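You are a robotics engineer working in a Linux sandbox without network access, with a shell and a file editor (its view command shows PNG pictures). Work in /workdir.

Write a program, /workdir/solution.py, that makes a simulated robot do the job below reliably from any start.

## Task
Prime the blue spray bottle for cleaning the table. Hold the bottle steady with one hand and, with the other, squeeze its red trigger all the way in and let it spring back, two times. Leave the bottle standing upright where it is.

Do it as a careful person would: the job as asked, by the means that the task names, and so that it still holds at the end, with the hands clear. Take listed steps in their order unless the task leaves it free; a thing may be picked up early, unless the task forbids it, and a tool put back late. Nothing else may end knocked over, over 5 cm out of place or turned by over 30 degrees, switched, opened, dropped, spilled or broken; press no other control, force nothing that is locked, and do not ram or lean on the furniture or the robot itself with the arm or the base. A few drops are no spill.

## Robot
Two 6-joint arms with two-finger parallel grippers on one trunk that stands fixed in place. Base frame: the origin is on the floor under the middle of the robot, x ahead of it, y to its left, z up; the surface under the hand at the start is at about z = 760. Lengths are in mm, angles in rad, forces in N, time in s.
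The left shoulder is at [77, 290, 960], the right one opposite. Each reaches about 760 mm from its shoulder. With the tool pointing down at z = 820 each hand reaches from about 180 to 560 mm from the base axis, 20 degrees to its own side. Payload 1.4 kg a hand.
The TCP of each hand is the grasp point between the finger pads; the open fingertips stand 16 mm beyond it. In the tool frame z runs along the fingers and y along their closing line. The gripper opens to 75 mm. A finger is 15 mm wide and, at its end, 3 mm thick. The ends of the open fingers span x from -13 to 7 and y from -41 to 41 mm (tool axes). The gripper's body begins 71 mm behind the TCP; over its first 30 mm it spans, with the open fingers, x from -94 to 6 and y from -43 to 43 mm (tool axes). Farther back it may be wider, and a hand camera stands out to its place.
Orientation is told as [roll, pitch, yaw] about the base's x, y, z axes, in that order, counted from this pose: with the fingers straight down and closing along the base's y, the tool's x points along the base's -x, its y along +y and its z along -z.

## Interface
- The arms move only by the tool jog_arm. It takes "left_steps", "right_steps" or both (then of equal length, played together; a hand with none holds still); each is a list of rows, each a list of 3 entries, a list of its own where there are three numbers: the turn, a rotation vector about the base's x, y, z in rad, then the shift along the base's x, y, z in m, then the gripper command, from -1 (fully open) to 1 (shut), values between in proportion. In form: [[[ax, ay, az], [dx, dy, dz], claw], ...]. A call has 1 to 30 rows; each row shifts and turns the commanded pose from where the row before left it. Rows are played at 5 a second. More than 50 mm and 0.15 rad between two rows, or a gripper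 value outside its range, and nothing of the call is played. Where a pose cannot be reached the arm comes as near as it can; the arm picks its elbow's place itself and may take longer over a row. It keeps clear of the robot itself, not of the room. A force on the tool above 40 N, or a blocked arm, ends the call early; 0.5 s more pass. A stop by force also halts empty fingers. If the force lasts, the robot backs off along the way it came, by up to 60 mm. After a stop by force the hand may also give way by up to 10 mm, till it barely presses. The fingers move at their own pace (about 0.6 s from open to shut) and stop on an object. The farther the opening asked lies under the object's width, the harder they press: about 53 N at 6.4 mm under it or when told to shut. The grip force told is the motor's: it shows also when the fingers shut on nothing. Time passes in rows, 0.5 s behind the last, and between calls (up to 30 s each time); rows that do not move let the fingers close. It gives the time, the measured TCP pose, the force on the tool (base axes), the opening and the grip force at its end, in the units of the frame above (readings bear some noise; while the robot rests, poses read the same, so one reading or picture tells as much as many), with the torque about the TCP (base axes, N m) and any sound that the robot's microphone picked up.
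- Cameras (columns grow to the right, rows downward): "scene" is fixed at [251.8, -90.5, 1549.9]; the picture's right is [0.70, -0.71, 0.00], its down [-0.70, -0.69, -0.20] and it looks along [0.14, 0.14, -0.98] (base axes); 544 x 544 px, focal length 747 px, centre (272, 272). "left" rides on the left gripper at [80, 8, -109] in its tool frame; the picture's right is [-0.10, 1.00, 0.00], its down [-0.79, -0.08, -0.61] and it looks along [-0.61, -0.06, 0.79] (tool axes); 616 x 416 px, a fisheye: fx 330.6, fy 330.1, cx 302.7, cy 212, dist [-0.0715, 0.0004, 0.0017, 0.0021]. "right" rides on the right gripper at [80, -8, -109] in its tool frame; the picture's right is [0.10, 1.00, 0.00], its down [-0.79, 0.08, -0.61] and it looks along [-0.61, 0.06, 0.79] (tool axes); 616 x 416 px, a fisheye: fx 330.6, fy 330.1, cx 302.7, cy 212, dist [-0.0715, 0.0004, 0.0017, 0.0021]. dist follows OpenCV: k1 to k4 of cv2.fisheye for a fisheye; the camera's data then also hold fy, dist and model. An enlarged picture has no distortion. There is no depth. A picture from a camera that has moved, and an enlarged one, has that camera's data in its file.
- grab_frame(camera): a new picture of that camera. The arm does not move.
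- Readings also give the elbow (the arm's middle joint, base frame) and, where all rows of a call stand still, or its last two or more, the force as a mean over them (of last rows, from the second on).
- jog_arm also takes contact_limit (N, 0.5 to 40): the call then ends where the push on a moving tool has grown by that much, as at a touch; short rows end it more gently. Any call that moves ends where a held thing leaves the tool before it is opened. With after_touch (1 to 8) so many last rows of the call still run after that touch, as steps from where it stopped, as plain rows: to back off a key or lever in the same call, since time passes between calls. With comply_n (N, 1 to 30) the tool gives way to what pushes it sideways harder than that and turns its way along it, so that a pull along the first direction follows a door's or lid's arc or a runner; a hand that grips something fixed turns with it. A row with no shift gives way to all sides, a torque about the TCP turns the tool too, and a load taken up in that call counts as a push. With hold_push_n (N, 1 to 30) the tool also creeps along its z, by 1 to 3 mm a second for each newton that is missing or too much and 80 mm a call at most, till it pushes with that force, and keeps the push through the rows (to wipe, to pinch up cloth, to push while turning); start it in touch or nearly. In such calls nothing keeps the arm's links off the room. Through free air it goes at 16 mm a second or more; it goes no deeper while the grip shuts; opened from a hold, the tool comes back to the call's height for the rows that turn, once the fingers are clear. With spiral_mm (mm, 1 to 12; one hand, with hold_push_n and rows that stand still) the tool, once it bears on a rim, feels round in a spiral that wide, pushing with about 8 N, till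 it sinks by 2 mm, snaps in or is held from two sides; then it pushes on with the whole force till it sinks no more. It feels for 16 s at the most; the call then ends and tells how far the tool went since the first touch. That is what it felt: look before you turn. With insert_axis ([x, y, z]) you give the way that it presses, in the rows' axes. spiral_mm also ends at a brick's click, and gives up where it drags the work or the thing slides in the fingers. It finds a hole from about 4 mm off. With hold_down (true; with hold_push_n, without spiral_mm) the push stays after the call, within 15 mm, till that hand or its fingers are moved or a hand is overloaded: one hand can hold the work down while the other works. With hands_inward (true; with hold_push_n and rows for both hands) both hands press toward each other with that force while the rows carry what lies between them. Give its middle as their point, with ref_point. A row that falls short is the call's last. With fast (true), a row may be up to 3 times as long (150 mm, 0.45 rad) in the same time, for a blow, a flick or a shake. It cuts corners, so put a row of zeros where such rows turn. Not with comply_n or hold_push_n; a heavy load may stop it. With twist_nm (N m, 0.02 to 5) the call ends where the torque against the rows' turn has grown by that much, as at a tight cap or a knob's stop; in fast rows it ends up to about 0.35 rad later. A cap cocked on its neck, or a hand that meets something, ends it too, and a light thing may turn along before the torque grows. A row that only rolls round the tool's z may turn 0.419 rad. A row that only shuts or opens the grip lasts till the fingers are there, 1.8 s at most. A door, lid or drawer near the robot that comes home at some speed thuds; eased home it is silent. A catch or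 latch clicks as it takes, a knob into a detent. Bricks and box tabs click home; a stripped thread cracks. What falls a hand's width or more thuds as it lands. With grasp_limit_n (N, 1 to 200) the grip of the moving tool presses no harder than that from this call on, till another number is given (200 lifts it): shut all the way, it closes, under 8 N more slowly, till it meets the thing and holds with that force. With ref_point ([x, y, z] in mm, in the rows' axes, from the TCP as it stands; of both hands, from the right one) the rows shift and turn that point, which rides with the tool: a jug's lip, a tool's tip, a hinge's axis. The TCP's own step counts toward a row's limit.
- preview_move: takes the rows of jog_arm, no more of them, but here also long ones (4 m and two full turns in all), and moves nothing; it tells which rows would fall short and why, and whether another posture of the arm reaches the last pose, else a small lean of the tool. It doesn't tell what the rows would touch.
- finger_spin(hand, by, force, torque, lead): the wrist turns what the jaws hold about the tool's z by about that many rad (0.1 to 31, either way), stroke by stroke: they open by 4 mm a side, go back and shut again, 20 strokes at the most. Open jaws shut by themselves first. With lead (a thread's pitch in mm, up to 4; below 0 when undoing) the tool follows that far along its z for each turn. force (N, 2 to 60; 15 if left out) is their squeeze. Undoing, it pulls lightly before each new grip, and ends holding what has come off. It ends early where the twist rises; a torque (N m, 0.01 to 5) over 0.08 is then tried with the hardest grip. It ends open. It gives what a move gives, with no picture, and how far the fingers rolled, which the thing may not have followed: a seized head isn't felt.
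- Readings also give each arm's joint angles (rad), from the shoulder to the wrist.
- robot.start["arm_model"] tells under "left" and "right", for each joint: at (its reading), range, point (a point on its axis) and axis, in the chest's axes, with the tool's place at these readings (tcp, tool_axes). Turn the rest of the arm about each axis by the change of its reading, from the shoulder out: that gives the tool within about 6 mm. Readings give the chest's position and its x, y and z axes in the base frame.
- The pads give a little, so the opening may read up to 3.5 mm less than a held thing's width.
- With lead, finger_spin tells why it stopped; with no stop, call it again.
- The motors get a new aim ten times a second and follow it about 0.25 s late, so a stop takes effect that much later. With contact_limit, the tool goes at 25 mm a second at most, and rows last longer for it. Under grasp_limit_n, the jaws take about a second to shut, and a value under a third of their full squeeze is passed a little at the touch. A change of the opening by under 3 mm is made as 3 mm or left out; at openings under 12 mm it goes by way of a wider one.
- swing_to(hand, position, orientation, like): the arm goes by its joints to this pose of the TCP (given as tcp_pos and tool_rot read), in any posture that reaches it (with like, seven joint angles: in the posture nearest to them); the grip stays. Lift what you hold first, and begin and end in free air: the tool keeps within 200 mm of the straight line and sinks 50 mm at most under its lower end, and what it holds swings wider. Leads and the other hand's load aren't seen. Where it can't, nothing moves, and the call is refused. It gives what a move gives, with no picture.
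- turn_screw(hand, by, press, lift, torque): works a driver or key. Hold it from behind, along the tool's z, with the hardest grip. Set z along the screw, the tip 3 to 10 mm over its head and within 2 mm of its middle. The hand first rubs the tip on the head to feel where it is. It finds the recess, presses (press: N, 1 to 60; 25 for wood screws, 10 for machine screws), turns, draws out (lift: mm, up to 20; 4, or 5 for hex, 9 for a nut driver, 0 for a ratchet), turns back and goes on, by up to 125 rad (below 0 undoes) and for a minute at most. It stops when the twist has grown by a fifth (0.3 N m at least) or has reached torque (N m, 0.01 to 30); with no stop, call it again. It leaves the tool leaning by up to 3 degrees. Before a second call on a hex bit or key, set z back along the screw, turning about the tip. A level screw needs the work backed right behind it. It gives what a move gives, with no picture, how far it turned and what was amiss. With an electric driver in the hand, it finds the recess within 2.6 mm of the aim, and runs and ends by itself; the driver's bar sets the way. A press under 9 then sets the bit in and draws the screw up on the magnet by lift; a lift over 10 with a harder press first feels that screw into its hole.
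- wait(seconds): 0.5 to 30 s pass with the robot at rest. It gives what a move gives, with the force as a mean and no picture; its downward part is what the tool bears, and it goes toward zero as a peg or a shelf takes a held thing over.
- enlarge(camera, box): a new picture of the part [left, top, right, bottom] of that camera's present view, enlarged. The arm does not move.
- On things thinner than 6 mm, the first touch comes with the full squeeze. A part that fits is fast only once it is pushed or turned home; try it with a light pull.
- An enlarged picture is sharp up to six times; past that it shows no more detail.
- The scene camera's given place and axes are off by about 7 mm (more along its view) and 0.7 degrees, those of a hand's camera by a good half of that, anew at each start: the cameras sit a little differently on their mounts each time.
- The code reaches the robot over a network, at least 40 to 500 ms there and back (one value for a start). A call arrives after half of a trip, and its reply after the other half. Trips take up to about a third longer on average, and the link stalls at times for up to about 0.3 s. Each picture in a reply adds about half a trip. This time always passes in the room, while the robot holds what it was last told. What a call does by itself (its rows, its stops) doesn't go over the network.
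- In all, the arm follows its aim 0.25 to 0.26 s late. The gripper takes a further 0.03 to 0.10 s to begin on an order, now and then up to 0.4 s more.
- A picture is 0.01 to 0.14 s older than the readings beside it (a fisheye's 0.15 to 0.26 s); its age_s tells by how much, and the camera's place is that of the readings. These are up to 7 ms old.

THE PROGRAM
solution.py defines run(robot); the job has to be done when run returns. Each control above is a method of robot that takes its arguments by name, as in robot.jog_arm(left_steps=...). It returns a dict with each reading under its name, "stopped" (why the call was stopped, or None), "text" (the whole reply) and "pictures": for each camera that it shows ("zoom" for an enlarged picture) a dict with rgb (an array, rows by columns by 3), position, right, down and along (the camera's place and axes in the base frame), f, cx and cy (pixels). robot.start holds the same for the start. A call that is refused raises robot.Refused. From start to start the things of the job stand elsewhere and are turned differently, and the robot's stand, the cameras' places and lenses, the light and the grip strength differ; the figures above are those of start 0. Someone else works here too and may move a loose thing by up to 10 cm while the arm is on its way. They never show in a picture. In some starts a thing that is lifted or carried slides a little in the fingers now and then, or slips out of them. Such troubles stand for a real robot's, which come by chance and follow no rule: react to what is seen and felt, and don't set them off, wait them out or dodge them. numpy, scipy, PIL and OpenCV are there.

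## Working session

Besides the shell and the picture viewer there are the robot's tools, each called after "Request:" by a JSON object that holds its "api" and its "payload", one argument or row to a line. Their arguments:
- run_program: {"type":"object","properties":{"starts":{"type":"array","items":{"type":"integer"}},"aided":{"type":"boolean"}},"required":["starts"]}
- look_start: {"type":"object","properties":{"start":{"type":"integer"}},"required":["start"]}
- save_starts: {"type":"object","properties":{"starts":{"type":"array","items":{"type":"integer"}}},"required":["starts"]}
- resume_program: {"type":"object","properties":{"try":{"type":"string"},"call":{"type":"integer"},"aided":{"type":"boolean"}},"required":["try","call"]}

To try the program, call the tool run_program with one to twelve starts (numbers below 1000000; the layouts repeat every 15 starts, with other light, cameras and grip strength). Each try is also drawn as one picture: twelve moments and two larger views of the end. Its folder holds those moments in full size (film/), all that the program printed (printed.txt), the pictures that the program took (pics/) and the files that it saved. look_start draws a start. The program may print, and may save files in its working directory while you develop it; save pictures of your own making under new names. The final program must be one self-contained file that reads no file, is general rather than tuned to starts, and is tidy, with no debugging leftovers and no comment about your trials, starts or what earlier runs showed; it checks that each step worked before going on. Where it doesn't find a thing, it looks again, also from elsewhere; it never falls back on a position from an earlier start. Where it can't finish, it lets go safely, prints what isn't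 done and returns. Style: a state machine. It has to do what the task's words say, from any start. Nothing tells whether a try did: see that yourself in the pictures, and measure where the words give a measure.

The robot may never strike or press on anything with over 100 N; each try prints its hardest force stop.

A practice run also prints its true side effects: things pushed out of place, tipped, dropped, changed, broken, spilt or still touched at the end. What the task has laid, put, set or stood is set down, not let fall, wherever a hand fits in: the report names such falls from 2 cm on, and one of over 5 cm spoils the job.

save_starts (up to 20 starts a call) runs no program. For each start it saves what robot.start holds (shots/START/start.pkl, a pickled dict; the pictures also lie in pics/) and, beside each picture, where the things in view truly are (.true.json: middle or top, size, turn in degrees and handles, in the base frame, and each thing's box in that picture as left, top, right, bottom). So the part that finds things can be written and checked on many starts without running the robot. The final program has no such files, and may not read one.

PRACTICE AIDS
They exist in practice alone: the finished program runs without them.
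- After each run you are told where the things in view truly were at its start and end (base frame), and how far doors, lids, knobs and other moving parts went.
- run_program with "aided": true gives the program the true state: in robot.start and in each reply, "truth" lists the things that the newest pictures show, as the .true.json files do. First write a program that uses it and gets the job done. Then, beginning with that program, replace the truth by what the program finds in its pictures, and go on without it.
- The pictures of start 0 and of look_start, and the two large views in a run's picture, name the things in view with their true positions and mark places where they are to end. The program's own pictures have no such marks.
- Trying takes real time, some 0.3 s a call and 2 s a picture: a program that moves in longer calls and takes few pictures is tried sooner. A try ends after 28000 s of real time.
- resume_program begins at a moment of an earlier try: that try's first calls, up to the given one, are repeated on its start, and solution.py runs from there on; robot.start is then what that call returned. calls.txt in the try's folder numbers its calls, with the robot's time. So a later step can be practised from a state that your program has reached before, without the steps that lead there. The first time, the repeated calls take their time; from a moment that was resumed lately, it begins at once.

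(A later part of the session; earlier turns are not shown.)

```bash
cd /workdir; sed -n '/DISPLACED/,/^RELEASE/p' runs/015_start83/trace.txt | cut -c1-210; echo; sed -n '/^PRESS/,/^RELEASE/p' runs/015_start78/trace.txt | head -52 | cut -c1-210
```

```text
DISPLACED
STAGE t=41.3 [65, 160] [6] [0. 0. 0.] [0. 0. 0.]
    preview_move every row is in reach
    preview_move every row is in reach
   #26 t=45.0 left at [362.7 183.7 992.1] err [0.1 0.8 6.8] [ 0.2 -0.8 -0.7] F [0.8 0.3 2.8] gap 75.0
   #26 t=45.0 right at [ 412.6 -135.1  995.3] err [0.6 0.4 0.2] [-0.1 -0.  -0.1] F [-1.1 -0.2  1.3] gap 75.0
   #27 t=47.3 left at [418.9 138.  909.9] err [-0.5  0.5 -2.2] [0.1 0.3 0.4] F [-0.4  0.8  2.4] gap 75.0
   #27 t=47.3 right at [508.4 -52.3 932.4] err [-2.4 -1.6  0.9] [-0.2  0.6 -0. ] F [-4.5 -1.6  1.8] gap 75.0
   #28 see scene d=[ 18.8 -26.6 -54.2] rot=[-0.1 -0.1  0.1] ang=0.0 m=0.00 n=/0 bottle=[512.0, 4.0, 848.0]/119.0/0 rigger=[532.0, -31.0, 951.0]/-0.0
   #28 see scene d=[  8.2 -86.2   5.7] rot=[-0.   0.  18.6] ang=0.0 m=0.00 n=/0 bottle=[512.0, 4.0, 848.0]/119.0/0 rigger=[532.0, -31.0, 951.0]/-0.0
   #28 see scene d=[  9.2 -86.4   3.9] rot=[-0.   0.  23.8] ang=0.0 m=0.00 n=/0 bottle=[512.0, 4.0, 848.0]/119.0/0 rigger=[532.0, -31.0, 951.0]/-0.0
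   #30 see scene d=[1.7 2.8 0.8] rot=[ 0.1 -0.6 -0.8] ang=0.0 m=0.94 n=/30 bottle=[512.0, 4.0, 848.0]/119.0/0 rigger=[532.0, -31.0, 951.0]/-0.0
LOCATE t=47.3 [65, 160] [6] [0. 0. 0.] [0. 0. 0.]
   #31 see scene d=[-0.2  0.   0.4] rot=[ 0.1 -0.3  0.3] ang=0.0 m=0.94 n=/30 bottle=[512.0, 4.0, 848.0]/119.0/0 rigger=[532.0, -31.0, 951.0]/-0.0
STAGE t=47.3 [65, 160] [6] [0. 0. 0.] [0. 0. 0.]
    preview_move every row is in reach
    preview_move every row is in reach
   #34 t=53.4 left at [420.2  66.8 914.8] err [0.8 0.4 2.3] [-0.3 -0.1 -0.4] F [-2.1  2.4  2.3] gap 75.0
   #34 t=53.4 right at [ 562.9 -123.5  937.8] err [1.5 0.1 1.9] [ 0.  -0.6 -0.4] F [-4.7  0.3  0.5] gap 75.0
   #35 see scene d=[-0.3 -0.1  0.2] rot=[-0.1 -0.1  0.1] ang=0.0 m=0.97 n=/30 bottle=[512.0, 4.0, 848.0]/119.0/0 rigger=[532.0, -31.0, 951.0]/-0.0
   #36 t=55.5 left at [420.7   7.3 911.8] err [ 1.  -0.5 -2.7] [0.3 0.4 0.2] F [-1.7  3.3  3. ] gap 75.0
   #36 t=55.5 right at [ 591.2 -121.5  933.9] err [ 2.1 -1.2 -4.8] [-0.2  0.4  0.3] F [ 4.6 -0.7  0.8] gap 75.0
   #37 see scene d=[-0.5  0.1  0.8] rot=[-0.2 -0.  -0.4] ang=0.0 m=0.98 n=/29 bottle=[512.0, 4.0, 848.0]/119.0/0 rigger=[532.0, -31.0, 951.0]/-0.0
APPROACH t=55.5 [60, 150] [6] [0. 0. 0.] [0. 0. 0.]
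   #38 see left d=[-22.4  -9.5  13.8] rot=[ 3.1 -0.5 -0.1] ang=0.0 m=0.78 n=/48 
   #38 see left d=[-23.   -9.5  13.4] rot=[ 3.1 -0.7  0.1] ang=0.0 m=0.87 n=/57 
   #38 see left d=[-0.8 -9.5 27.4] rot=[-1.6 -0.2  1.6] ang=0.0 m=0.39 n=/26 
   #39 t=59.0 left at [441.9   1.4 905.3] err [-0.5  1.9 -0. ] [-0.1  0.1  0. ] F [-2.8  2.3  2.5] gap 75.0
   #40 see left d=[ 0.3  1.8 -0.4] rot=[ 0.3 -0.1  0.5] ang=0.0 m=0.90 n=/59 
   #41 t=61.1 left at [468.3   0.3 896.2] err [ 0.3 -0.4 -0.1] [-0.2 -0.1 -0. ] F [-3.2  3.   3.2] gap 75.0
   #42 see left d=[-0.3 -0.2  0.3] rot=[ 0.3 -0.3  0.1] ang=0.0 m=0.92 n=/61 
   #43 t=63.2 left at [497.4  -0.6 895.4] err [-0.6 -0.9  1.5] [-0.2 -0.1  0.1] F [-3.1  2.3  1.6] gap 75.0
GRIP t=63.2 [60, 150] [4] [-4.1  0.9 -0.9] [0. 0. 0.]
   #45 see scene d=[ 0.5 -0.3 -0.5] rot=[-0.1 -0.  -0.1] ang=0.0 m=0.96 n=/29 bottle=[512.0, 4.0, 848.0]/120.0/0 rigger=[532.0, -31.0, 951.0]/-0.0
AIM t=65.5 [60, 150] [4] [-4.1  0.9 -0.9] [0. 0. 0.]
   #46 see right d=[-10.8  -3.9   4.5] rot=[0.8 1.7 0.4] ang=0.0 m=0.97 n=/38 
   #47 t=69.8 right at [563.9 -91.5 933.8] err [ 1.9  1.9 -3.5] [0.2 0.2 0. ] F [ 7.8 -1.9 -1.1] gap 75.0
   #48 t=71.1 right at [560.3 -93.6 937. ] err [-1.7 -0.2 -0.3] [0.  0.5 0.1] F [ 6.2 -0.1 -1.7] gap 75.0
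   #49 see right d=[ 0.5 -1.6 -1.2] rot=[-0.  0. -0.] ang=0.0 m=0.99 n=/55 
   #51 t=75.5 right at [552.4 -72.8 938.4] err [2.  0.4 3.2] [-0.1 -0.4  0.3] F [ 5.3 -0.5 -1.2] gap 0.0
   #52 t=76.7 right at [549.9 -72.9 934.2] err [-0.5  0.3 -1. ] [-0.2  0.5 -0.1] F [ 7.7 -0.1 -1.8] gap 0.0
   #53 see right d=[-0.6  3.4 -0.4] rot=[-0.2 -0.2  0.6] ang=0.0 m=1.00 n=/43 
   #54 t=78.8 right at [544.8 -62.5 934.4] err [-0.9 -1.8 -0.7] [ 0.2 -0.5  0.2] F [ 3.1  0.6 -2.8] gap 0.0
   #55 t=80.1 right at [545.7 -60.3 936.1] err [-0.   0.4  1. ] [ 0.2 -0.7  0.3] F [-3.3 -0.5 -1.5] gap 0.0
PRESS t=80.1 [60, 150] [4, 4] [-4.1  0.9 -0.9] [-1.1 -1.7 -1.4]
   #56 TIP [ 57.4   1.1 174.7] HOLD [-0.2 -1.6 -0.9 -0.   0.1 -0.1] F [ 4.3 -1.9 -0.8] [-2.   1.6  2.5] 58.0
   #57 TIP [ 54.8   1.7 174.2] HOLD [-0.2 -2.5 -0.7  0.   0.1 -0.2] F [ 3.7 -4.2  0.4] [-4.3  4.4  3.8] 58.2
   #58 TIP [ 48.1   1.1 171.9] HOLD [ 0.1 -2.2 -0.6  0.   0.1 -0.2] F [ 8.8 -3.6 -0. ] [-4.3  3.4  3.6] 58.2
   #59 TIP [ 40.9   1.4 170.6] HOLD [ 0.2 -2.8 -0.3 -0.1  0.  -0.3] F [ 7.3 -4.5 -0.2] [-5.7  4.7  1.9] 58.3
   #60 TIP [ 36.3   1.  170.9] HOLD [ 0.2 -3.2 -0.2 -0.1 -0.  -0.4] F [ 9.3 -7.4 -0.4] [-7.6  6.5  2.2] 58.3
   #61 TIP [ 34.4   0.9 171.4] HOLD [ 0.2 -3.2 -0.1  0.   0.  -0.3] F [10.5 -8.2 -0.6] [-7.7  7.6  2.5] 58.3
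   #62 TIP [ 33.6   0.9 171.8] HOLD [ 0.2 -3.2  0.   0.2  0.  -0.4] F [11.7 -9.2  0.1] [-9.   7.8  2.5] 58.5
   #63 see scene d=[ 2.8  0.5 -3.2] rot=[0.4 0.  1.2] ang=21.5 m=0.98 n=/26 bottle=[513.0, 4.0, 848.0]/120.0/0 rigger=[528.0, -21.0, 950.0]/22.0
   #64 TIP [ 31.8   1.  173. ] HOLD [ 0.3 -2.8  0.1  0.1  0.1 -0.2] F [11.5 -9.5  0.1] [-9.1  8.3  2.1] 58.5
   #65 see scene d=[ 2.8  1.4 -3.3] rot=[ 0.2 -0.   1.4] ang=21.5 m=0.97 n=/26 bottle=[513.0, 5.0, 848.0]/120.0/1 rigger=[528.0, -20.0, 950.0]/22.0
RELEASE t=94.1 [60, 150] [4, 4] [-4.1  0.9 -0.9] [-1.1 -1.7 -1.4]

PRESS t=31.1 [60, 160] [6, 4] [-0.3  2.3  1.4] [-3.  -3.5 -0.8]
   #25 TIP [ 55.1  -0.7 172.6] HOLD [-0.7 -1.1 -0.5  0.   0.  -0.1] F [-4.2 -3.8  3. ] [-1.4  1.6  1.6] 58.3
   #26 TIP [ 50.2  -1.1 170.9] HOLD [-1.1 -2.1 -0.6  0.   0.  -0.4] F [-4.2 -5.2  3.5] [-2.5  2.8  1.6] 58.3
   #27 TIP [ 45.5  -1.1 169.8] HOLD [-1.1 -2.4 -0.4  0.1  0.1 -0.5] F [-3.  -6.1  3.2] [-2.4  4.5  0.9] 58.3
   #28 TIP [ 40.   -1.3 168.6] HOLD [-1.1 -2.5 -0.3  0.1  0.1 -0.6] F [-2.7 -7.1  2.1] [-2.7  5.6  1.9] 58.3
TROUBLE State.PRESS the fingertips are off the trigger
WITHDRAW t=37.3 [60, 160] [6, 4] [-0.3  2.3  1.4] [-3.  -3.5 -0.8]
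   #30 t=42.1 right at [ 408.1 -142.   940. ] err [-12.1   6.9  -4.7] [-0.3  2.3  3.1] F [ 3.1  1.3 -3.3] gap 0.0
   #33 t=50.4 left at [325.3  44.  918.6] err [-4.9 -2.5 -6.2] [ 1.   0.6 -1.3] F [ 1.8 -1.1 -3.1] gap 75.1
LOCATE t=50.4 [60, 160] [6, 4] [-0.3  2.3  1.4] [-3.  -3.5 -0.8]
   #34 see scene d=[ 1.2  6.6 -0.5] rot=[ 0.1 -0.   6. ] ang=0.0 m=0.98 n=/36 bottle=[433.0, 7.0, 848.0]/96.0/0 rigger=[437.0, -33.0, 951.0]/-0.0
STAGE t=50.4 [60, 160] [6, 4] [-0.3  2.3  1.4] [-3.  -3.5 -0.8]
    preview_move every row is in reach
    preview_move every row is in reach
   #37 t=53.3 left at [324.4  45.1 918.8] err [-0.8  1.2 -2.4] [ 0.4  0.4 -0.1] F [ 0.4  1.9 -1.1] gap 75.1
   #37 t=53.3 right at [ 418.8 -141.9  941.5] err [-1.2 -0.2  1. ] [-0.3 -0.2  0.3] F [-1.3 -1.5  1.4] gap 74.8
   #38 see scene d=[ 0.  -0.  -0.1] rot=[0. 0. 0.] ang=0.0 m=0.98 n=/36 bottle=[433.0, 7.0, 848.0]/96.0/0 rigger=[437.0, -33.0, 951.0]/-0.0
   #39 t=54.9 left at [325.6  43.5 924.2] err [ 0.5 -0.2  0.9] [-0.4  0.   0.2] F [-0.4  2.1  0.2] gap 75.1
   #39 t=54.9 right at [ 430.2 -141.4  941.7] err [-0.2  0.   0.4] [ 0.   0.1 -0.2] F [-2.5 -1.1  2.7] gap 74.8
   #40 see scene d=[ 0.   0.  -0.1] rot=[0. 0. 0.] ang=0.0 m=0.98 n=/36 bottle=[433.0, 7.0, 848.0]/96.0/0 rigger=[437.0, -33.0, 951.0]/-0.0
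APPROACH t=54.9 [60, 150] [6, 4] [0. 0. 0.] [0. 0. 0.]
   #41 see left d=[ 8.7  1.8 -3.5] rot=[ 0.2 -1.7 -1.4] ang=0.0 m=0.98 n=/78 
   #42 t=58.4 left at [375.4  31.9 893.6] err [-0.5  1.8  0.5] [-0.2  0.   0.3] F [-2.1  0.7  2.8] gap 75.1
   #43 see left d=[2.6 0.2 1. ] rot=[ 0.1 -0.3 -0.2] ang=0.0 m=0.99 n=/73 
   #44 t=60.5 left at [401.6  19.6 887.1] err [ 0.1 -0.9  2.6] [-0.7 -0.2  0.1] F [-2.9  1.4  3. ] gap 75.1
   #45 t=61.8 left at [400.9  20.3 881.2] err [-0.6 -0.2 -3.3] [ 0.7  0.1 -0.3] F [-2.1  1.7  1.4] gap 75.1
   #46 t=63.0 left at [401.1  20.6 881. ] err [-0.4  0.1 -3.5] [ 0.3  0.4 -0.1] F [-0.9  0.7 -4. ] gap 75.1
   #47 t=64.3 left at [402.4  20.6 886. ] err [0.9 0.1 1.5] [-0.2 -0.   0.1] F [-0.5 -0.  -1.2] gap 75.1
   #48 see left d=[-0.5 -0.8  1.5] rot=[-0.  -0.2  0.3] ang=0.0 m=0.97 n=/64 
   #49 t=66.4 left at [427.3   7.7 884.4] err [-1.2  0.2  1.9] [-0.2 -0.3 -0.1] F [-2.5  1.2  3.4] gap 75.1
GRIP t=66.4 [60, 150] [4, 4] [-0.2  2.2  1.4] [0. 0. 0.]
   #51 see scene d=[ 0.1 -0.1 -0.1] rot=[-0.1  0.  -0.1] ang=0.0 m=0.97 n=/35 bottle=[433.0, 7.0, 848.0]/96.0/0 rigger=[437.0, -33.0, 951.0]/-0.0
AIM t=68.6 [60, 150] [4, 4] [-0.2  2.2  1.4] [0. 0. 0.]
   #52 see right d=[-0.9 -2.3  7.7] rot=[3.  3.5 0.5] ang=0.0 m=0.93 n=/53 
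   #53 t=71.8 right at [ 426.2 -110.1  940.9] err [-0.6 -1.2 -0.5] [-0.   0.  -0.1] F [-1.9 -0.9  2.8] gap 74.8
   #54 see right d=[0.7 1.2 0.4] rot=[ 0.4 -0.   0.1] ang=0.0 m=0.97 n=/53 
   #56 t=76.2 right at [425.8 -83.2 942.1] err [ 0.8 -0.3  1. ] [ 0.1 -0.3  0.1] F [-2.7 -1.5  1.1] gap 0.0
   #57 see right d=[0.4 0.4 0.7] rot=[-0.  -0.4  0.3] ang=0.0 m=1.00 n=/37 
   #58 t=78.2 right at [424.5 -75.1 942.5] err [-0.2 -2.6  0.7] [ 0.1  0.  -0.1] F [-3.  -1.4  1.6] gap 0.0
   #59 t=79.5 right at [424.  -72.  940.5] err [-0.7  0.5 -1.3] [-0.   0.2 -0.3] F [-3.3 -1.9  1.4] gap 0.0
PRESS t=79.5 [60, 150] [4, 4] [-0.2  2.2  1.4] [-3.5 -3.  -0.8]
   #60 TIP [ 56.3  -0.4 171.5] HOLD [-1.3 -1.4 -0.7  0.1  0.1 -0.2] F [-3.4 -3.5  1.3] [-0.6  0.9  4.8] 57.7
   #61 TIP [ 50.3  -0.3 169.6] HOLD [-1.2 -1.7 -0.4  0.1  0.1 -0.3] F [-2.4 -5.2  2.8] [-1.9  2.9  0.3] 57.7
   #62 TIP [ 44.9   0.  168.3] HOLD [-0.8 -1.5 -0.4 -0.   0.  -0.4] F [-0.7 -5.7  3.3] [-1.9  3.2  1.1] 57.7
   #63 TIP [ 39.1  -0.2 167.4] HOLD [-1.  -1.9 -0.3 -0.  -0.  -0.5] F [-1.  -7.4  2.6] [-3.   5.5  3.5] 57.7
   #64 TIP [ 34.   -0.4 167.4] HOLD [-1.1 -2.4  0.  -0.   0.  -0.6] F [ -0.8 -10.    2.5] [-3.8  7.6  2.6] 57.7
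   #65 TIP [ 32.5  -0.6 167.4] HOLD [-1.2 -2.8  0.1 -0.1 -0.1 -0.7] F [  1.  -10.3   0.6] [-3.6 10.2  2. ] 58.0
   #66 TIP [ 31.5  -0.7 167.5] HOLD [-1.1 -2.7  0.2 -0.1 -0.1 -0.7] F [  1.5 -11.3   3.1] [-4.4  9.   2.6] 58.0
   #67 see scene d=[1.5 1.5 0. ] rot=[-0.2  0.   0.1] ang=22.2 m=0.96 n=/25 bottle=[434.0, 8.0, 848.0]/96.0/0 rigger=[437.0, -21.0, 950.0]/22.0
   #68 TIP [ 30.9  -0.9 168. ] HOLD [-0.9 -2.7  0.3 -0.1 -0.1 -0.7] F [  0.1 -12.3   2.4] [-4.5  9.9  0.5] 58.0
   #69 see scene d=[1.6 1.9 0.3] rot=[-0.3  0.   0.1] ang=22.2 m=0.96 n=/26 bottle=[434.0, 8.0, 848.0]/96.0/0 rigger=[438.0, -21.0, 950.0]/22.0
RELEASE t=92.8 [60, 150] [4, 4] [-0.2  2.2  1.4] [-3.5 -3.  -0.8]
```

```bash
cd /workdir; ls dev; cat dev/mk.sh; cat dev/p1.py
```

```text
ba.py
base.py
body.py
body2.py
body3.py
body4.py
bodyD.pkl
clr.py
dbg.py
ev.pkl
ev.py
ev2.py
ev3.py
exp1.py
exp2.py
exp3.py
exp4.py
fing.py
gen.py
geom.py
kin.py
lag.py
left_D.npy
mk.sh
mont.py
opt.py
p1.py
p2.py
p3.py
p4.py
plan.py
plan2.py
plan3.py
r2.py
r3.py
reach.py
rect.py
redt.py
right_D.npy
rp.py
shape.json
slack.py
stiff.py
sumr.sh
t1.py
tab.py
tab2.py
vis.py
#!/bin/sh
cd /workdir/dev; cat p1.py p2.py p3.py p4.py "$@" > ../solution.py; python3 -m pyflakes ../solution.py 2>/dev/null; python3 -c "import ast;ast.parse(open('../solution.py').read())"
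"""Prime a trigger spray bottle: one hand holds it, the other works the trigger twice.

The scene camera finds the bottle. Each hand then steers by its own camera, fitting the
outline of the red parts (collar, trigger, nozzle), because the arms' readings alone are
too coarse. Lengths are in mm; angles are in rad unless a name says degrees.
"""
from enum import Enum
from itertools import islice, permutations, product

import cv2
import numpy as np
from scipy.ndimage import map_coordinates
from scipy.optimize import least_squares
from scipy.spatial import ConvexHull
from scipy.spatial.transform import Rotation

HANDS = ("left", "right")
TABLE_Z = 760.0
UP = np.array([0.0, 0.0, 1.0])
OPEN, SHUT = -1.0, 1.0
FINGERS_DOWN = np.diag([-1.0, 1.0, -1.0])


# ---------------------------------------------------------------- geometry

def turn(rotvec):
    return Rotation.from_rotvec(rotvec).as_matrix()


def rotvec_of(matrix):
    return Rotation.from_matrix(matrix).as_rotvec()


def level_direction(degrees):
    return np.array([np.cos(np.radians(degrees)), np.sin(np.radians(degrees)), 0.0])


def tool_axes(heading_degrees, dip_degrees):
    """Axes of a tool that points along a heading, dips below level and closes level."""
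    angles = [dip_degrees - 90, heading_degrees]
    return Rotation.from_euler("yz", angles, degrees=True).as_matrix() @ FINGERS_DOWN


class Pose:
    """A place and three axes (the matrix's columns)."""

    def __init__(self, place, axes):
        self.place, self.axes = np.asarray(place, float), np.asarray(axes, float)

    def __matmul__(self, inner):
        return Pose(self.outward(inner.place), self.axes @ inner.axes)

    def inverse(self):
        return Pose(-self.place @ self.axes, self.axes.T)

    def outward(self, points):
        return np.asarray(points) @ self.axes.T + self.place

    def inward(self, points):
        return (np.asarray(points) - self.place) @ self.axes

    def shifted(self, shift):
        return Pose(self.place + shift, self.axes)

    def toward(self, other, share):
        return Pose(self.place + share * (other.place - self.place),
                    turn(share * rotvec_of(other.axes @ self.axes.T)) @ self.axes)


# ---------------------------------------------------------------- the bottle's shape
# Bottle frame: origin in the middle of the foot, x toward the nozzle, z up.

COLLAR = np.array([0.0, 0.0, 171.0])
HEAD_MIDDLE = np.array([15.0, 0.0, 195.0])
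TRIGGER_PIVOT = np.array([32.0, 0.0, 217.0])
TRIGGER_TRAVEL = np.radians(22)
BOTTLE_HEIGHT = 241.0
BOTTLE_RADIUS = 57.0


def slab(outline, half_width):
    return np.array([(x, y, z) for x, z in outline for y in (-half_width, half_width)], float)


def lathe(profile, sides):
    angles = np.arange(sides) * 2 * np.pi / sides
    grow = 1 + (1 / np.cos(np.pi / sides) - 1) * 2 / 3
    return np.array([(grow * r * np.cos(a), grow * r * np.sin(a), z)
                     for r, z in profile for a in angles])


def nozzle_part(section):
    return np.array([(x, y, 230 + z) for x, y, z in section])


class Part:
    """A convex piece of the bottle."""

    def __init__(self, corners, red=False, on_trigger=False):
        self.corners, self.red, self.on_trigger = corners, red or on_trigger, on_trigger
        self.planes = np.unique(ConvexHull(corners).equations.round(6), axis=0)

    def distance_along(self, eye, rays):
        """How far each ray goes till it enters the part; infinite where it misses."""
        slope = rays @ self.planes[:, :3].T
        slope[np.abs(slope) < 1e-9] = 1e-9
        reach = -(self.planes[:, :3] @ eye + self.planes[:, 3]) / slope
        enter = np.where(slope < 0, reach, -np.inf).max(axis=1)
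        leave = np.where(slope > 0, reach, np.inf).min(axis=1)
        return np.where(enter < leave, enter, np.inf)

    def rim(self, eye, spacing):
        """Points along the part's outline as seen from the eye, with outward normals."""
        sight = self.corners - eye
        ahead = sight.mean(axis=0) / np.linalg.norm(sight.mean(axis=0))
        across = np.cross(ahead, np.eye(3)[np.abs(ahead).argmin()])
        flat = np.c_[sight @ across, sight @ np.cross(ahead, across)] / (sight @ ahead)[:, None]
        ring = ConvexHull(flat).vertices
        points, normals = [], []
        for a, b in zip(sight[ring], sight[np.roll(ring, -1)]):
            normal = np.cross(b, a)
            count = int(np.linalg.norm(normal) / np.linalg.norm(a) / spacing + 0.7)
            for share in (np.arange(count) + 0.5) / max(count, 1):
                points.append(eye + a + share * (b - a))
                normals.append(normal / np.linalg.norm(normal))
        return np.array(points), np.array(normals)


PARTS = [
    Part(lathe([(17.9, 162.1), (17.9, 179)], 20), red=True),
    Part(nozzle_part([(x, sy * y, sz * z) for x in (38.7, 50.2) for y, z in ((8.4, 6.9), (6.9, 8.4))
                      for sy in (-1, 1) for sz in (-1, 1)]), red=True),
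    Part(nozzle_part(lathe([(7.6, 50.2), (5.2, 55.6)], 8)[:, ::-1]), red=True),
    Part(slab([(34.9, 218), (41, 195.1), (28.8, 196.2), (25.1, 218)], 5.8), on_trigger=True),
    Part(slab([(41, 195.1), (49.3, 177), (39.1, 179), (28.8, 196.2)], 5.8), on_trigger=True),
    Part(slab([(49.3, 177), (56.8, 163.6), (53, 162.7), (39.1, 179)], 5.8), on_trigger=True),
    Part(lathe([(12, 179), (12, 206)], 12)),
    Part(slab([(-20, 216), (38.5, 220), (38.5, 241), (-18, 241)], 11)),
    Part(slab([(-42.5, 207), (-33, 207), (-20, 216), (-18, 241), (-41, 220)], 11)),
    Part(slab([(-11, 202), (19, 202), (38, 217), (38, 220), (-18, 216)], 9)),
    Part(lathe([(14.5, 150), (14.5, 163)], 12)),
    Part(lathe([(14.5, 155), (27, 141), (33, 131), (35.5, 118), (35.5, 90)], 12)),
]
BODY_SPOTS = lathe([(25, z) for z in (25, 55, 85, 115)], 6)


def trigger_swing(angle):
    """The motion of the trigger, in the bottle frame, when it is pressed by this angle."""
    axes = turn([0.0, angle, 0.0])
    return Pose(TRIGGER_PIVOT - axes @ TRIGGER_PIVOT, axes)


def meets_red(eye, points, angle):
    """Whether the sight line to each point (bottle frame) meets a red part first."""
    swing, rays = trigger_swing(angle), points - eye
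    reach = np.array([part.distance_along(swing.inward(eye), rays @ swing.axes) if part.on_trigger
                      else part.distance_along(eye, rays) for part in PARTS])
    red = np.array([part.red for part in PARTS])
    return red[reach.argmin(axis=0)] & np.isfinite(reach.min(axis=0))


def red_outline(eye, angle, spacing=1.5):
    """The visible border of the red parts: points, normals and which lie on the trigger."""
    points, normals, on_trigger = [], [], []
    for part in (part for part in PARTS if part.red):
        frame = trigger_swing(angle if part.on_trigger else 0.0)
        rim, outward = part.rim(frame.inward(eye), spacing)
        points.append(frame.outward(rim))
        normals.append(outward @ frame.axes.T)
        on_trigger += [part.on_trigger] * len(rim)
    points, normals = np.vstack(points), np.vstack(normals)
    inside, near, far = (meets_red(eye, points + step * normals, angle) for step in (-0.5, 0.3, 1.2))
    keep = inside & ~near & ~far
    return points[keep], normals[keep], np.array(on_trigger)[keep]


# ---------------------------------------------------------------- the hand's shape (tool frame)

FINGERTIP = np.array([1.0, 0.0, 15.0])
FINGER_THICKNESS = ([-46, -30, -12, 0, 16], [21.4, 14.7, 7.0, 5.1, 1.9])     # z, then y
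FINGER_RIDGE = ([-30, -20, -10, 0, 8, 16], [-35, -31, -24, -18, -11, -4])    # z, then x
HAND_BALLS = np.array(                                                       # x, y, z, radius
    [(x, y, z, r) for y in (-45, 45)
     for x, z, r in ((-3, 5, 14), (-15, -25, 24), (-15, -60, 26), (-50, -55, 26), (-80, -65, 24))]
    + [(-20, 0, -85, 35), (-70, 0, -85, 35), (-44, 0, -135, 40), (-44, 0, -185, 45),
       (35, 0, -115, 15), (85, 0, -117, 24)], float)


def finger_edges(gap):
    """Curves along which the hand's own camera sees the fingers' border."""
    curves = []
    for side in (-1, 1):
        z = np.linspace(-44, 13, 30)
        curves.append(np.c_[np.full(30, 6.0), side * (gap / 2 + np.interp(z, *FINGER_THICKNESS)), z])
        z = np.linspace(-30, 14, 22)
        curves.append(np.c_[np.interp(z, *FINGER_RIDGE), np.full(22, side * gap / 2), z])
        curves.append(np.c_[np.full(6, 6.0), side * (gap / 2 + np.linspace(0.5, 2, 6)), np.full(6, 13.9)])
    return curves


def finger_pieces(gap):
    """Convex pieces that cover the fingers."""
    def section(z, side):
        thickness, ridge = np.interp(z, *FINGER_THICKNESS), np.interp(z, *FINGER_RIDGE)
        return [(6, side * gap / 2, z), (6, side * (gap / 2 + thickness), z), (ridge, side * gap / 2, z)]
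    return [np.array(section(a, side) + section(b, side))
            for side in (-1, 1) for a, b in ((14, -12), (-12, -46))]


# ---------------------------------------------------------------- pictures

def sample(image, pixels):
    """The image's values at these pixels; the edge's value beyond it."""
    return map_coordinates(image, [pixels[..., 1] - 0.5, pixels[..., 0] - 0.5], order=1, mode="nearest")


class Picture:
    """A picture and the camera that took it."""

    def __init__(self, data):
        self.data, self.rgb = data, np.asarray(data["rgb"])
        axes = np.column_stack([data["right"], data["down"], data["along"]])
        self.camera = Pose(data["position"], Rotation.from_matrix(axes).as_matrix())
        self.size = np.array(self.rgb.shape[1::-1])
        self.hidden = np.zeros(self.rgb.shape[:2], np.uint8)

    def project(self, points):
        seen = self.camera.inward(points)
        if self.data.get("model") == "fisheye":
            radius = np.maximum(np.linalg.norm(seen[..., :2], axis=-1, keepdims=True), 1e-9)
            angle = np.arctan2(radius, seen[..., 2:])
            bent = angle * np.polyval([*self.data["dist"][::-1], 1.0], angle ** 2)
            flat = seen[..., :2] * bent / radius
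        else:
            flat = seen[..., :2] / np.maximum(seen[..., 2:], 1.0)
        focal = [self.data["f"], self.data.get("fy", self.data["f"])]
        return flat * focal + [self.data["cx"], self.data["cy"]]

    def pixels_per_mm(self, point):
        return self.data["f"] / max(self.camera.inward(point)[2], 1.0)

    def hide(self, pieces, margin):
        """Marks what these convex pieces cover as telling nothing."""
        for corners in pieces:
            ring = cv2.convexHull(self.project(corners).clip(-1e4, 1e4).astype(np.int32))
            cv2.fillConvexPoly(self.hidden, ring, 1)
            width = 2 * margin * self.pixels_per_mm(corners.mean(axis=0))
            cv2.polylines(self.hidden, [ring], True, 1, int(np.clip(width, 1, 60)))

    def shows(self, pixels):
        within = ((pixels > 2) & (pixels < self.size - 2)).all(axis=-1)
        return within & (sample(self.hidden, pixels) == 0)

    def channels(self):
        return cv2.split(cv2.GaussianBlur(self.rgb.astype(np.float32), (0, 0), 1.0))

    def red(self, palest=0.18):
        """What is deep red, and the inside of paler reds, such as glossy faces."""
        r, g, b = self.channels()
        redness = (r - g - np.abs(g - b)) / (r + 20)
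        pale = cv2.erode((redness > palest).astype(np.uint8), cv2.getStructuringElement(cv2.MORPH_CROSS, (3, 3)))
        mask = (redness > 0.32).astype(np.uint8) | pale
        mask = cv2.morphologyEx(mask, cv2.MORPH_CLOSE, np.ones((5, 5), np.uint8))
        return cv2.morphologyEx(mask, cv2.MORPH_OPEN, np.ones((3, 3), np.uint8))

    def blue(self):
        r, g, b = self.channels()
        return (((b - r) / (b + 20) > 0.3) & (b > g)).astype(np.uint8)


def grid(*axes):
    return np.stack(np.meshgrid(*axes, indexing="ij"), axis=-1).reshape(-1, len(axes))


def find_mount_shift(picture, tool, gap):
    """How far a hand's camera sits from its stated place (tool axes), told by the fingers."""
    curves = [tool.outward(curve) for curve in finger_edges(gap)]
    tangents = np.vstack([np.gradient(picture.project(curve), axis=0) for curve in curves])
    normals = tangents[:, ::-1] * [1, -1] / np.linalg.norm(tangents, axis=1, keepdims=True)
    tones = [np.log(channel + 15) for channel in picture.channels()]
    shift, contrast = np.zeros(3), 0.0
    for reach, count, width in ((12, 17, 3.0), (2, 9, 1.5), (0.5, 5, 1.5)):
        shifts = shift + grid(*[np.linspace(-reach, reach, count)] * 3)
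        pixels = picture.project(np.vstack(curves) - (shifts @ tool.axes.T)[:, None])
        steps = [sample(tone, pixels + width * normals) - sample(tone, pixels - width * normals)
                 for tone in tones]
        scores = np.tanh(np.linalg.norm(steps, axis=0) / 0.9).mean(axis=1)
        shift, contrast = shifts[scores.argmax()], scores.max()
    return shift, contrast


def search_table(picture):
    """The rough pose of a blue bottle with a red trigger standing on the table, or None."""
    def share(mask, points):
        pixels = picture.project(points)
        return sample(mask, pixels) * picture.shows(pixels)

    blue = picture.blue().astype(np.float32)
    red = cv2.GaussianBlur(picture.red().astype(np.float32), (0, 0), 2.0)
    feet = grid(np.arange(180, 860, 4.0), np.arange(-500, 500, 4.0), [TABLE_Z])
    ring = lathe([(15, COLLAR[2])], 10)
    body = share(blue, feet[:, None] + BODY_SPOTS).mean(axis=1)
    collar = share(red, feet[:, None] + ring).mean(axis=1)
    likely = np.argsort(-(body + 0.2) * collar)[:60]
    spots = np.array([(53, 0, 166), (48, 0, 172), (44, 0, 178), (39, 0, 186), (35, 0, 195),
                      (42, 0, 230), (47, 0, 230), (52, 0, 230)], float)
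    turns = turn(np.radians(np.arange(0, 360, 5))[:, None] * UP)
    front = share(red, feet[likely, None, None] + spots @ turns.transpose(0, 2, 1)).mean(axis=2)
    scores = front + (collar + body)[likely, None]
    i, j = np.unravel_index(scores.argmax(), scores.shape)
    if body[likely[i]] < 0.2 or collar[likely[i]] < 0.15 or front[i, j] < 0.25:
        return None
    return Pose(feet[likely[i]], turns[j])


class Sighting:
    """The bottle's pose and its trigger's angle, fitted to one enlarged picture."""

    def __init__(self, picture, guess, search, lean_doubt, pressed, palest):
        self.picture, self.guess, self.bottle, self.angle = picture, guess, guess, 0.0
        self.lean_doubt, self.pressed = lean_doubt, pressed
        self.red = picture.red(palest)
        self.scale = picture.pixels_per_mm(guess.outward(COLLAR))
        inside = cv2.distanceTransform(self.red, cv2.DIST_L2, 5)
        outside = cv2.distanceTransform(1 - self.red, cv2.DIST_L2, 5)
        depth = np.where(self.red > 0, 0.5 - inside, outside - 0.5).clip(-1e3, 1e3)
        self.border = cv2.GaussianBlur(depth / self.scale, (0, 0), 1.0)
        self._slide(search)
        for softness in (3.0, 1.5, 0.7, 0.4):
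            if pressed:
                self._scan_trigger(softness)
            self._refine(softness)
        points, normals, on_trigger = self._outline(self.angle)
        hits = self._hits(points, normals, 0.7) > 0.5
        self.trigger_length = int(hits[on_trigger].sum())
        self.match = hits.mean() if len(hits) >= 40 else 0.0

    def _outline(self, angle):
        outline = red_outline(self.bottle.inward(self.picture.camera.place), angle)
        shown = self.picture.shows(self.picture.project(self.bottle.outward(outline[0])))
        return [values[shown] for values in outline]

    def _misfit(self, points, bottle=None):
        return sample(self.border, self.picture.project((bottle or self.bottle).outward(points)))

    def _hits(self, points, normals, softness):
        """From 0 to 1 for each point: how well it lies on a red border that faces its way."""
        facing = self._misfit(points + 0.5 * normals) - self._misfit(points - 0.5 * normals)
        return (facing > 0.6) / (1 + (self._misfit(points) / softness) ** 2)

    def _slide(self, search):
        """Shifts the bottle across the view to where its red parts cover the most red."""
        camera = self.picture.camera
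        eye = self.bottle.inward(camera.place)
        across = (camera.axes.T @ self.bottle.axes)[:2]
        spots = HEAD_MIDDLE + grid(*[np.arange(-70, 70, 2.5)] * 2) @ across
        angle = TRIGGER_TRAVEL / 2 if self.pressed else 0.0
        spots = self.bottle.outward(spots[meets_red(eye, spots, angle)])
        shifts = grid(*[np.arange(-search, search + 1, 2.0)] * 2) @ camera.axes.T[:2]
        pixels = self.picture.project(spots + shifts[:, None])
        cover = np.where(self.picture.shows(pixels), sample(self.red.astype(np.float32), pixels), 0.5)
        scores = cover.sum(axis=1) - 0.05 * np.linalg.norm(shifts, axis=1)
        self.bottle = self.bottle.shifted(shifts[scores.argmax()])

    def _scan_trigger(self, softness):
        def score(angle):
            points, normals, on_trigger = self._outline(angle)
            return self._hits(points[on_trigger], normals[on_trigger], softness).sum()
        self.angle = max(np.linspace(0, TRIGGER_TRAVEL, 9), key=score)

    def _refine(self, softness):
        points, _, on_trigger = self._outline(self.angle)
        start, pivot = self.bottle, self.bottle.outward(COLLAR)

        def moved(change):
            axes = turn(change[3:6]) @ start.axes
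            return Pose(pivot + change[:3] - axes @ COLLAR, axes)

        def residuals(change):
            bottle = moved(change)
            swung = trigger_swing(change[6]).outward(points)
            misfit = self._misfit(np.where(on_trigger[:, None] & self.pressed, swung, points), bottle)
            return np.r_[0.8 * np.sign(misfit) * np.sqrt(np.log1p((misfit / softness) ** 2)),
                         (bottle.outward(COLLAR) - self.guess.outward(COLLAR)) / 20,
                         rotvec_of(bottle.axes @ self.guess.axes.T) / self.lean_doubt, change[6] / 0.2]

        change = least_squares(residuals, np.zeros(7), x_scale=[1] * 3 + [0.02] * 4, max_nfev=20).x
        self.bottle, self.angle = moved(change), self.angle + change[6]


def sight(picture, guess, search, lean_doubt, pressed):
    """The best fit of the bottle near a guess, or None if no fit matches the picture."""
    fits = []
    for palest in (0.18, 0.11, 0.28):
        fits.append(Sighting(picture, guess, search, lean_doubt, pressed, palest))
        if fits[-1].match > 0.88:
            break
    best = max(fits, key=lambda fit: fit.match)
    return best if best.match >= 0.6 else None
```

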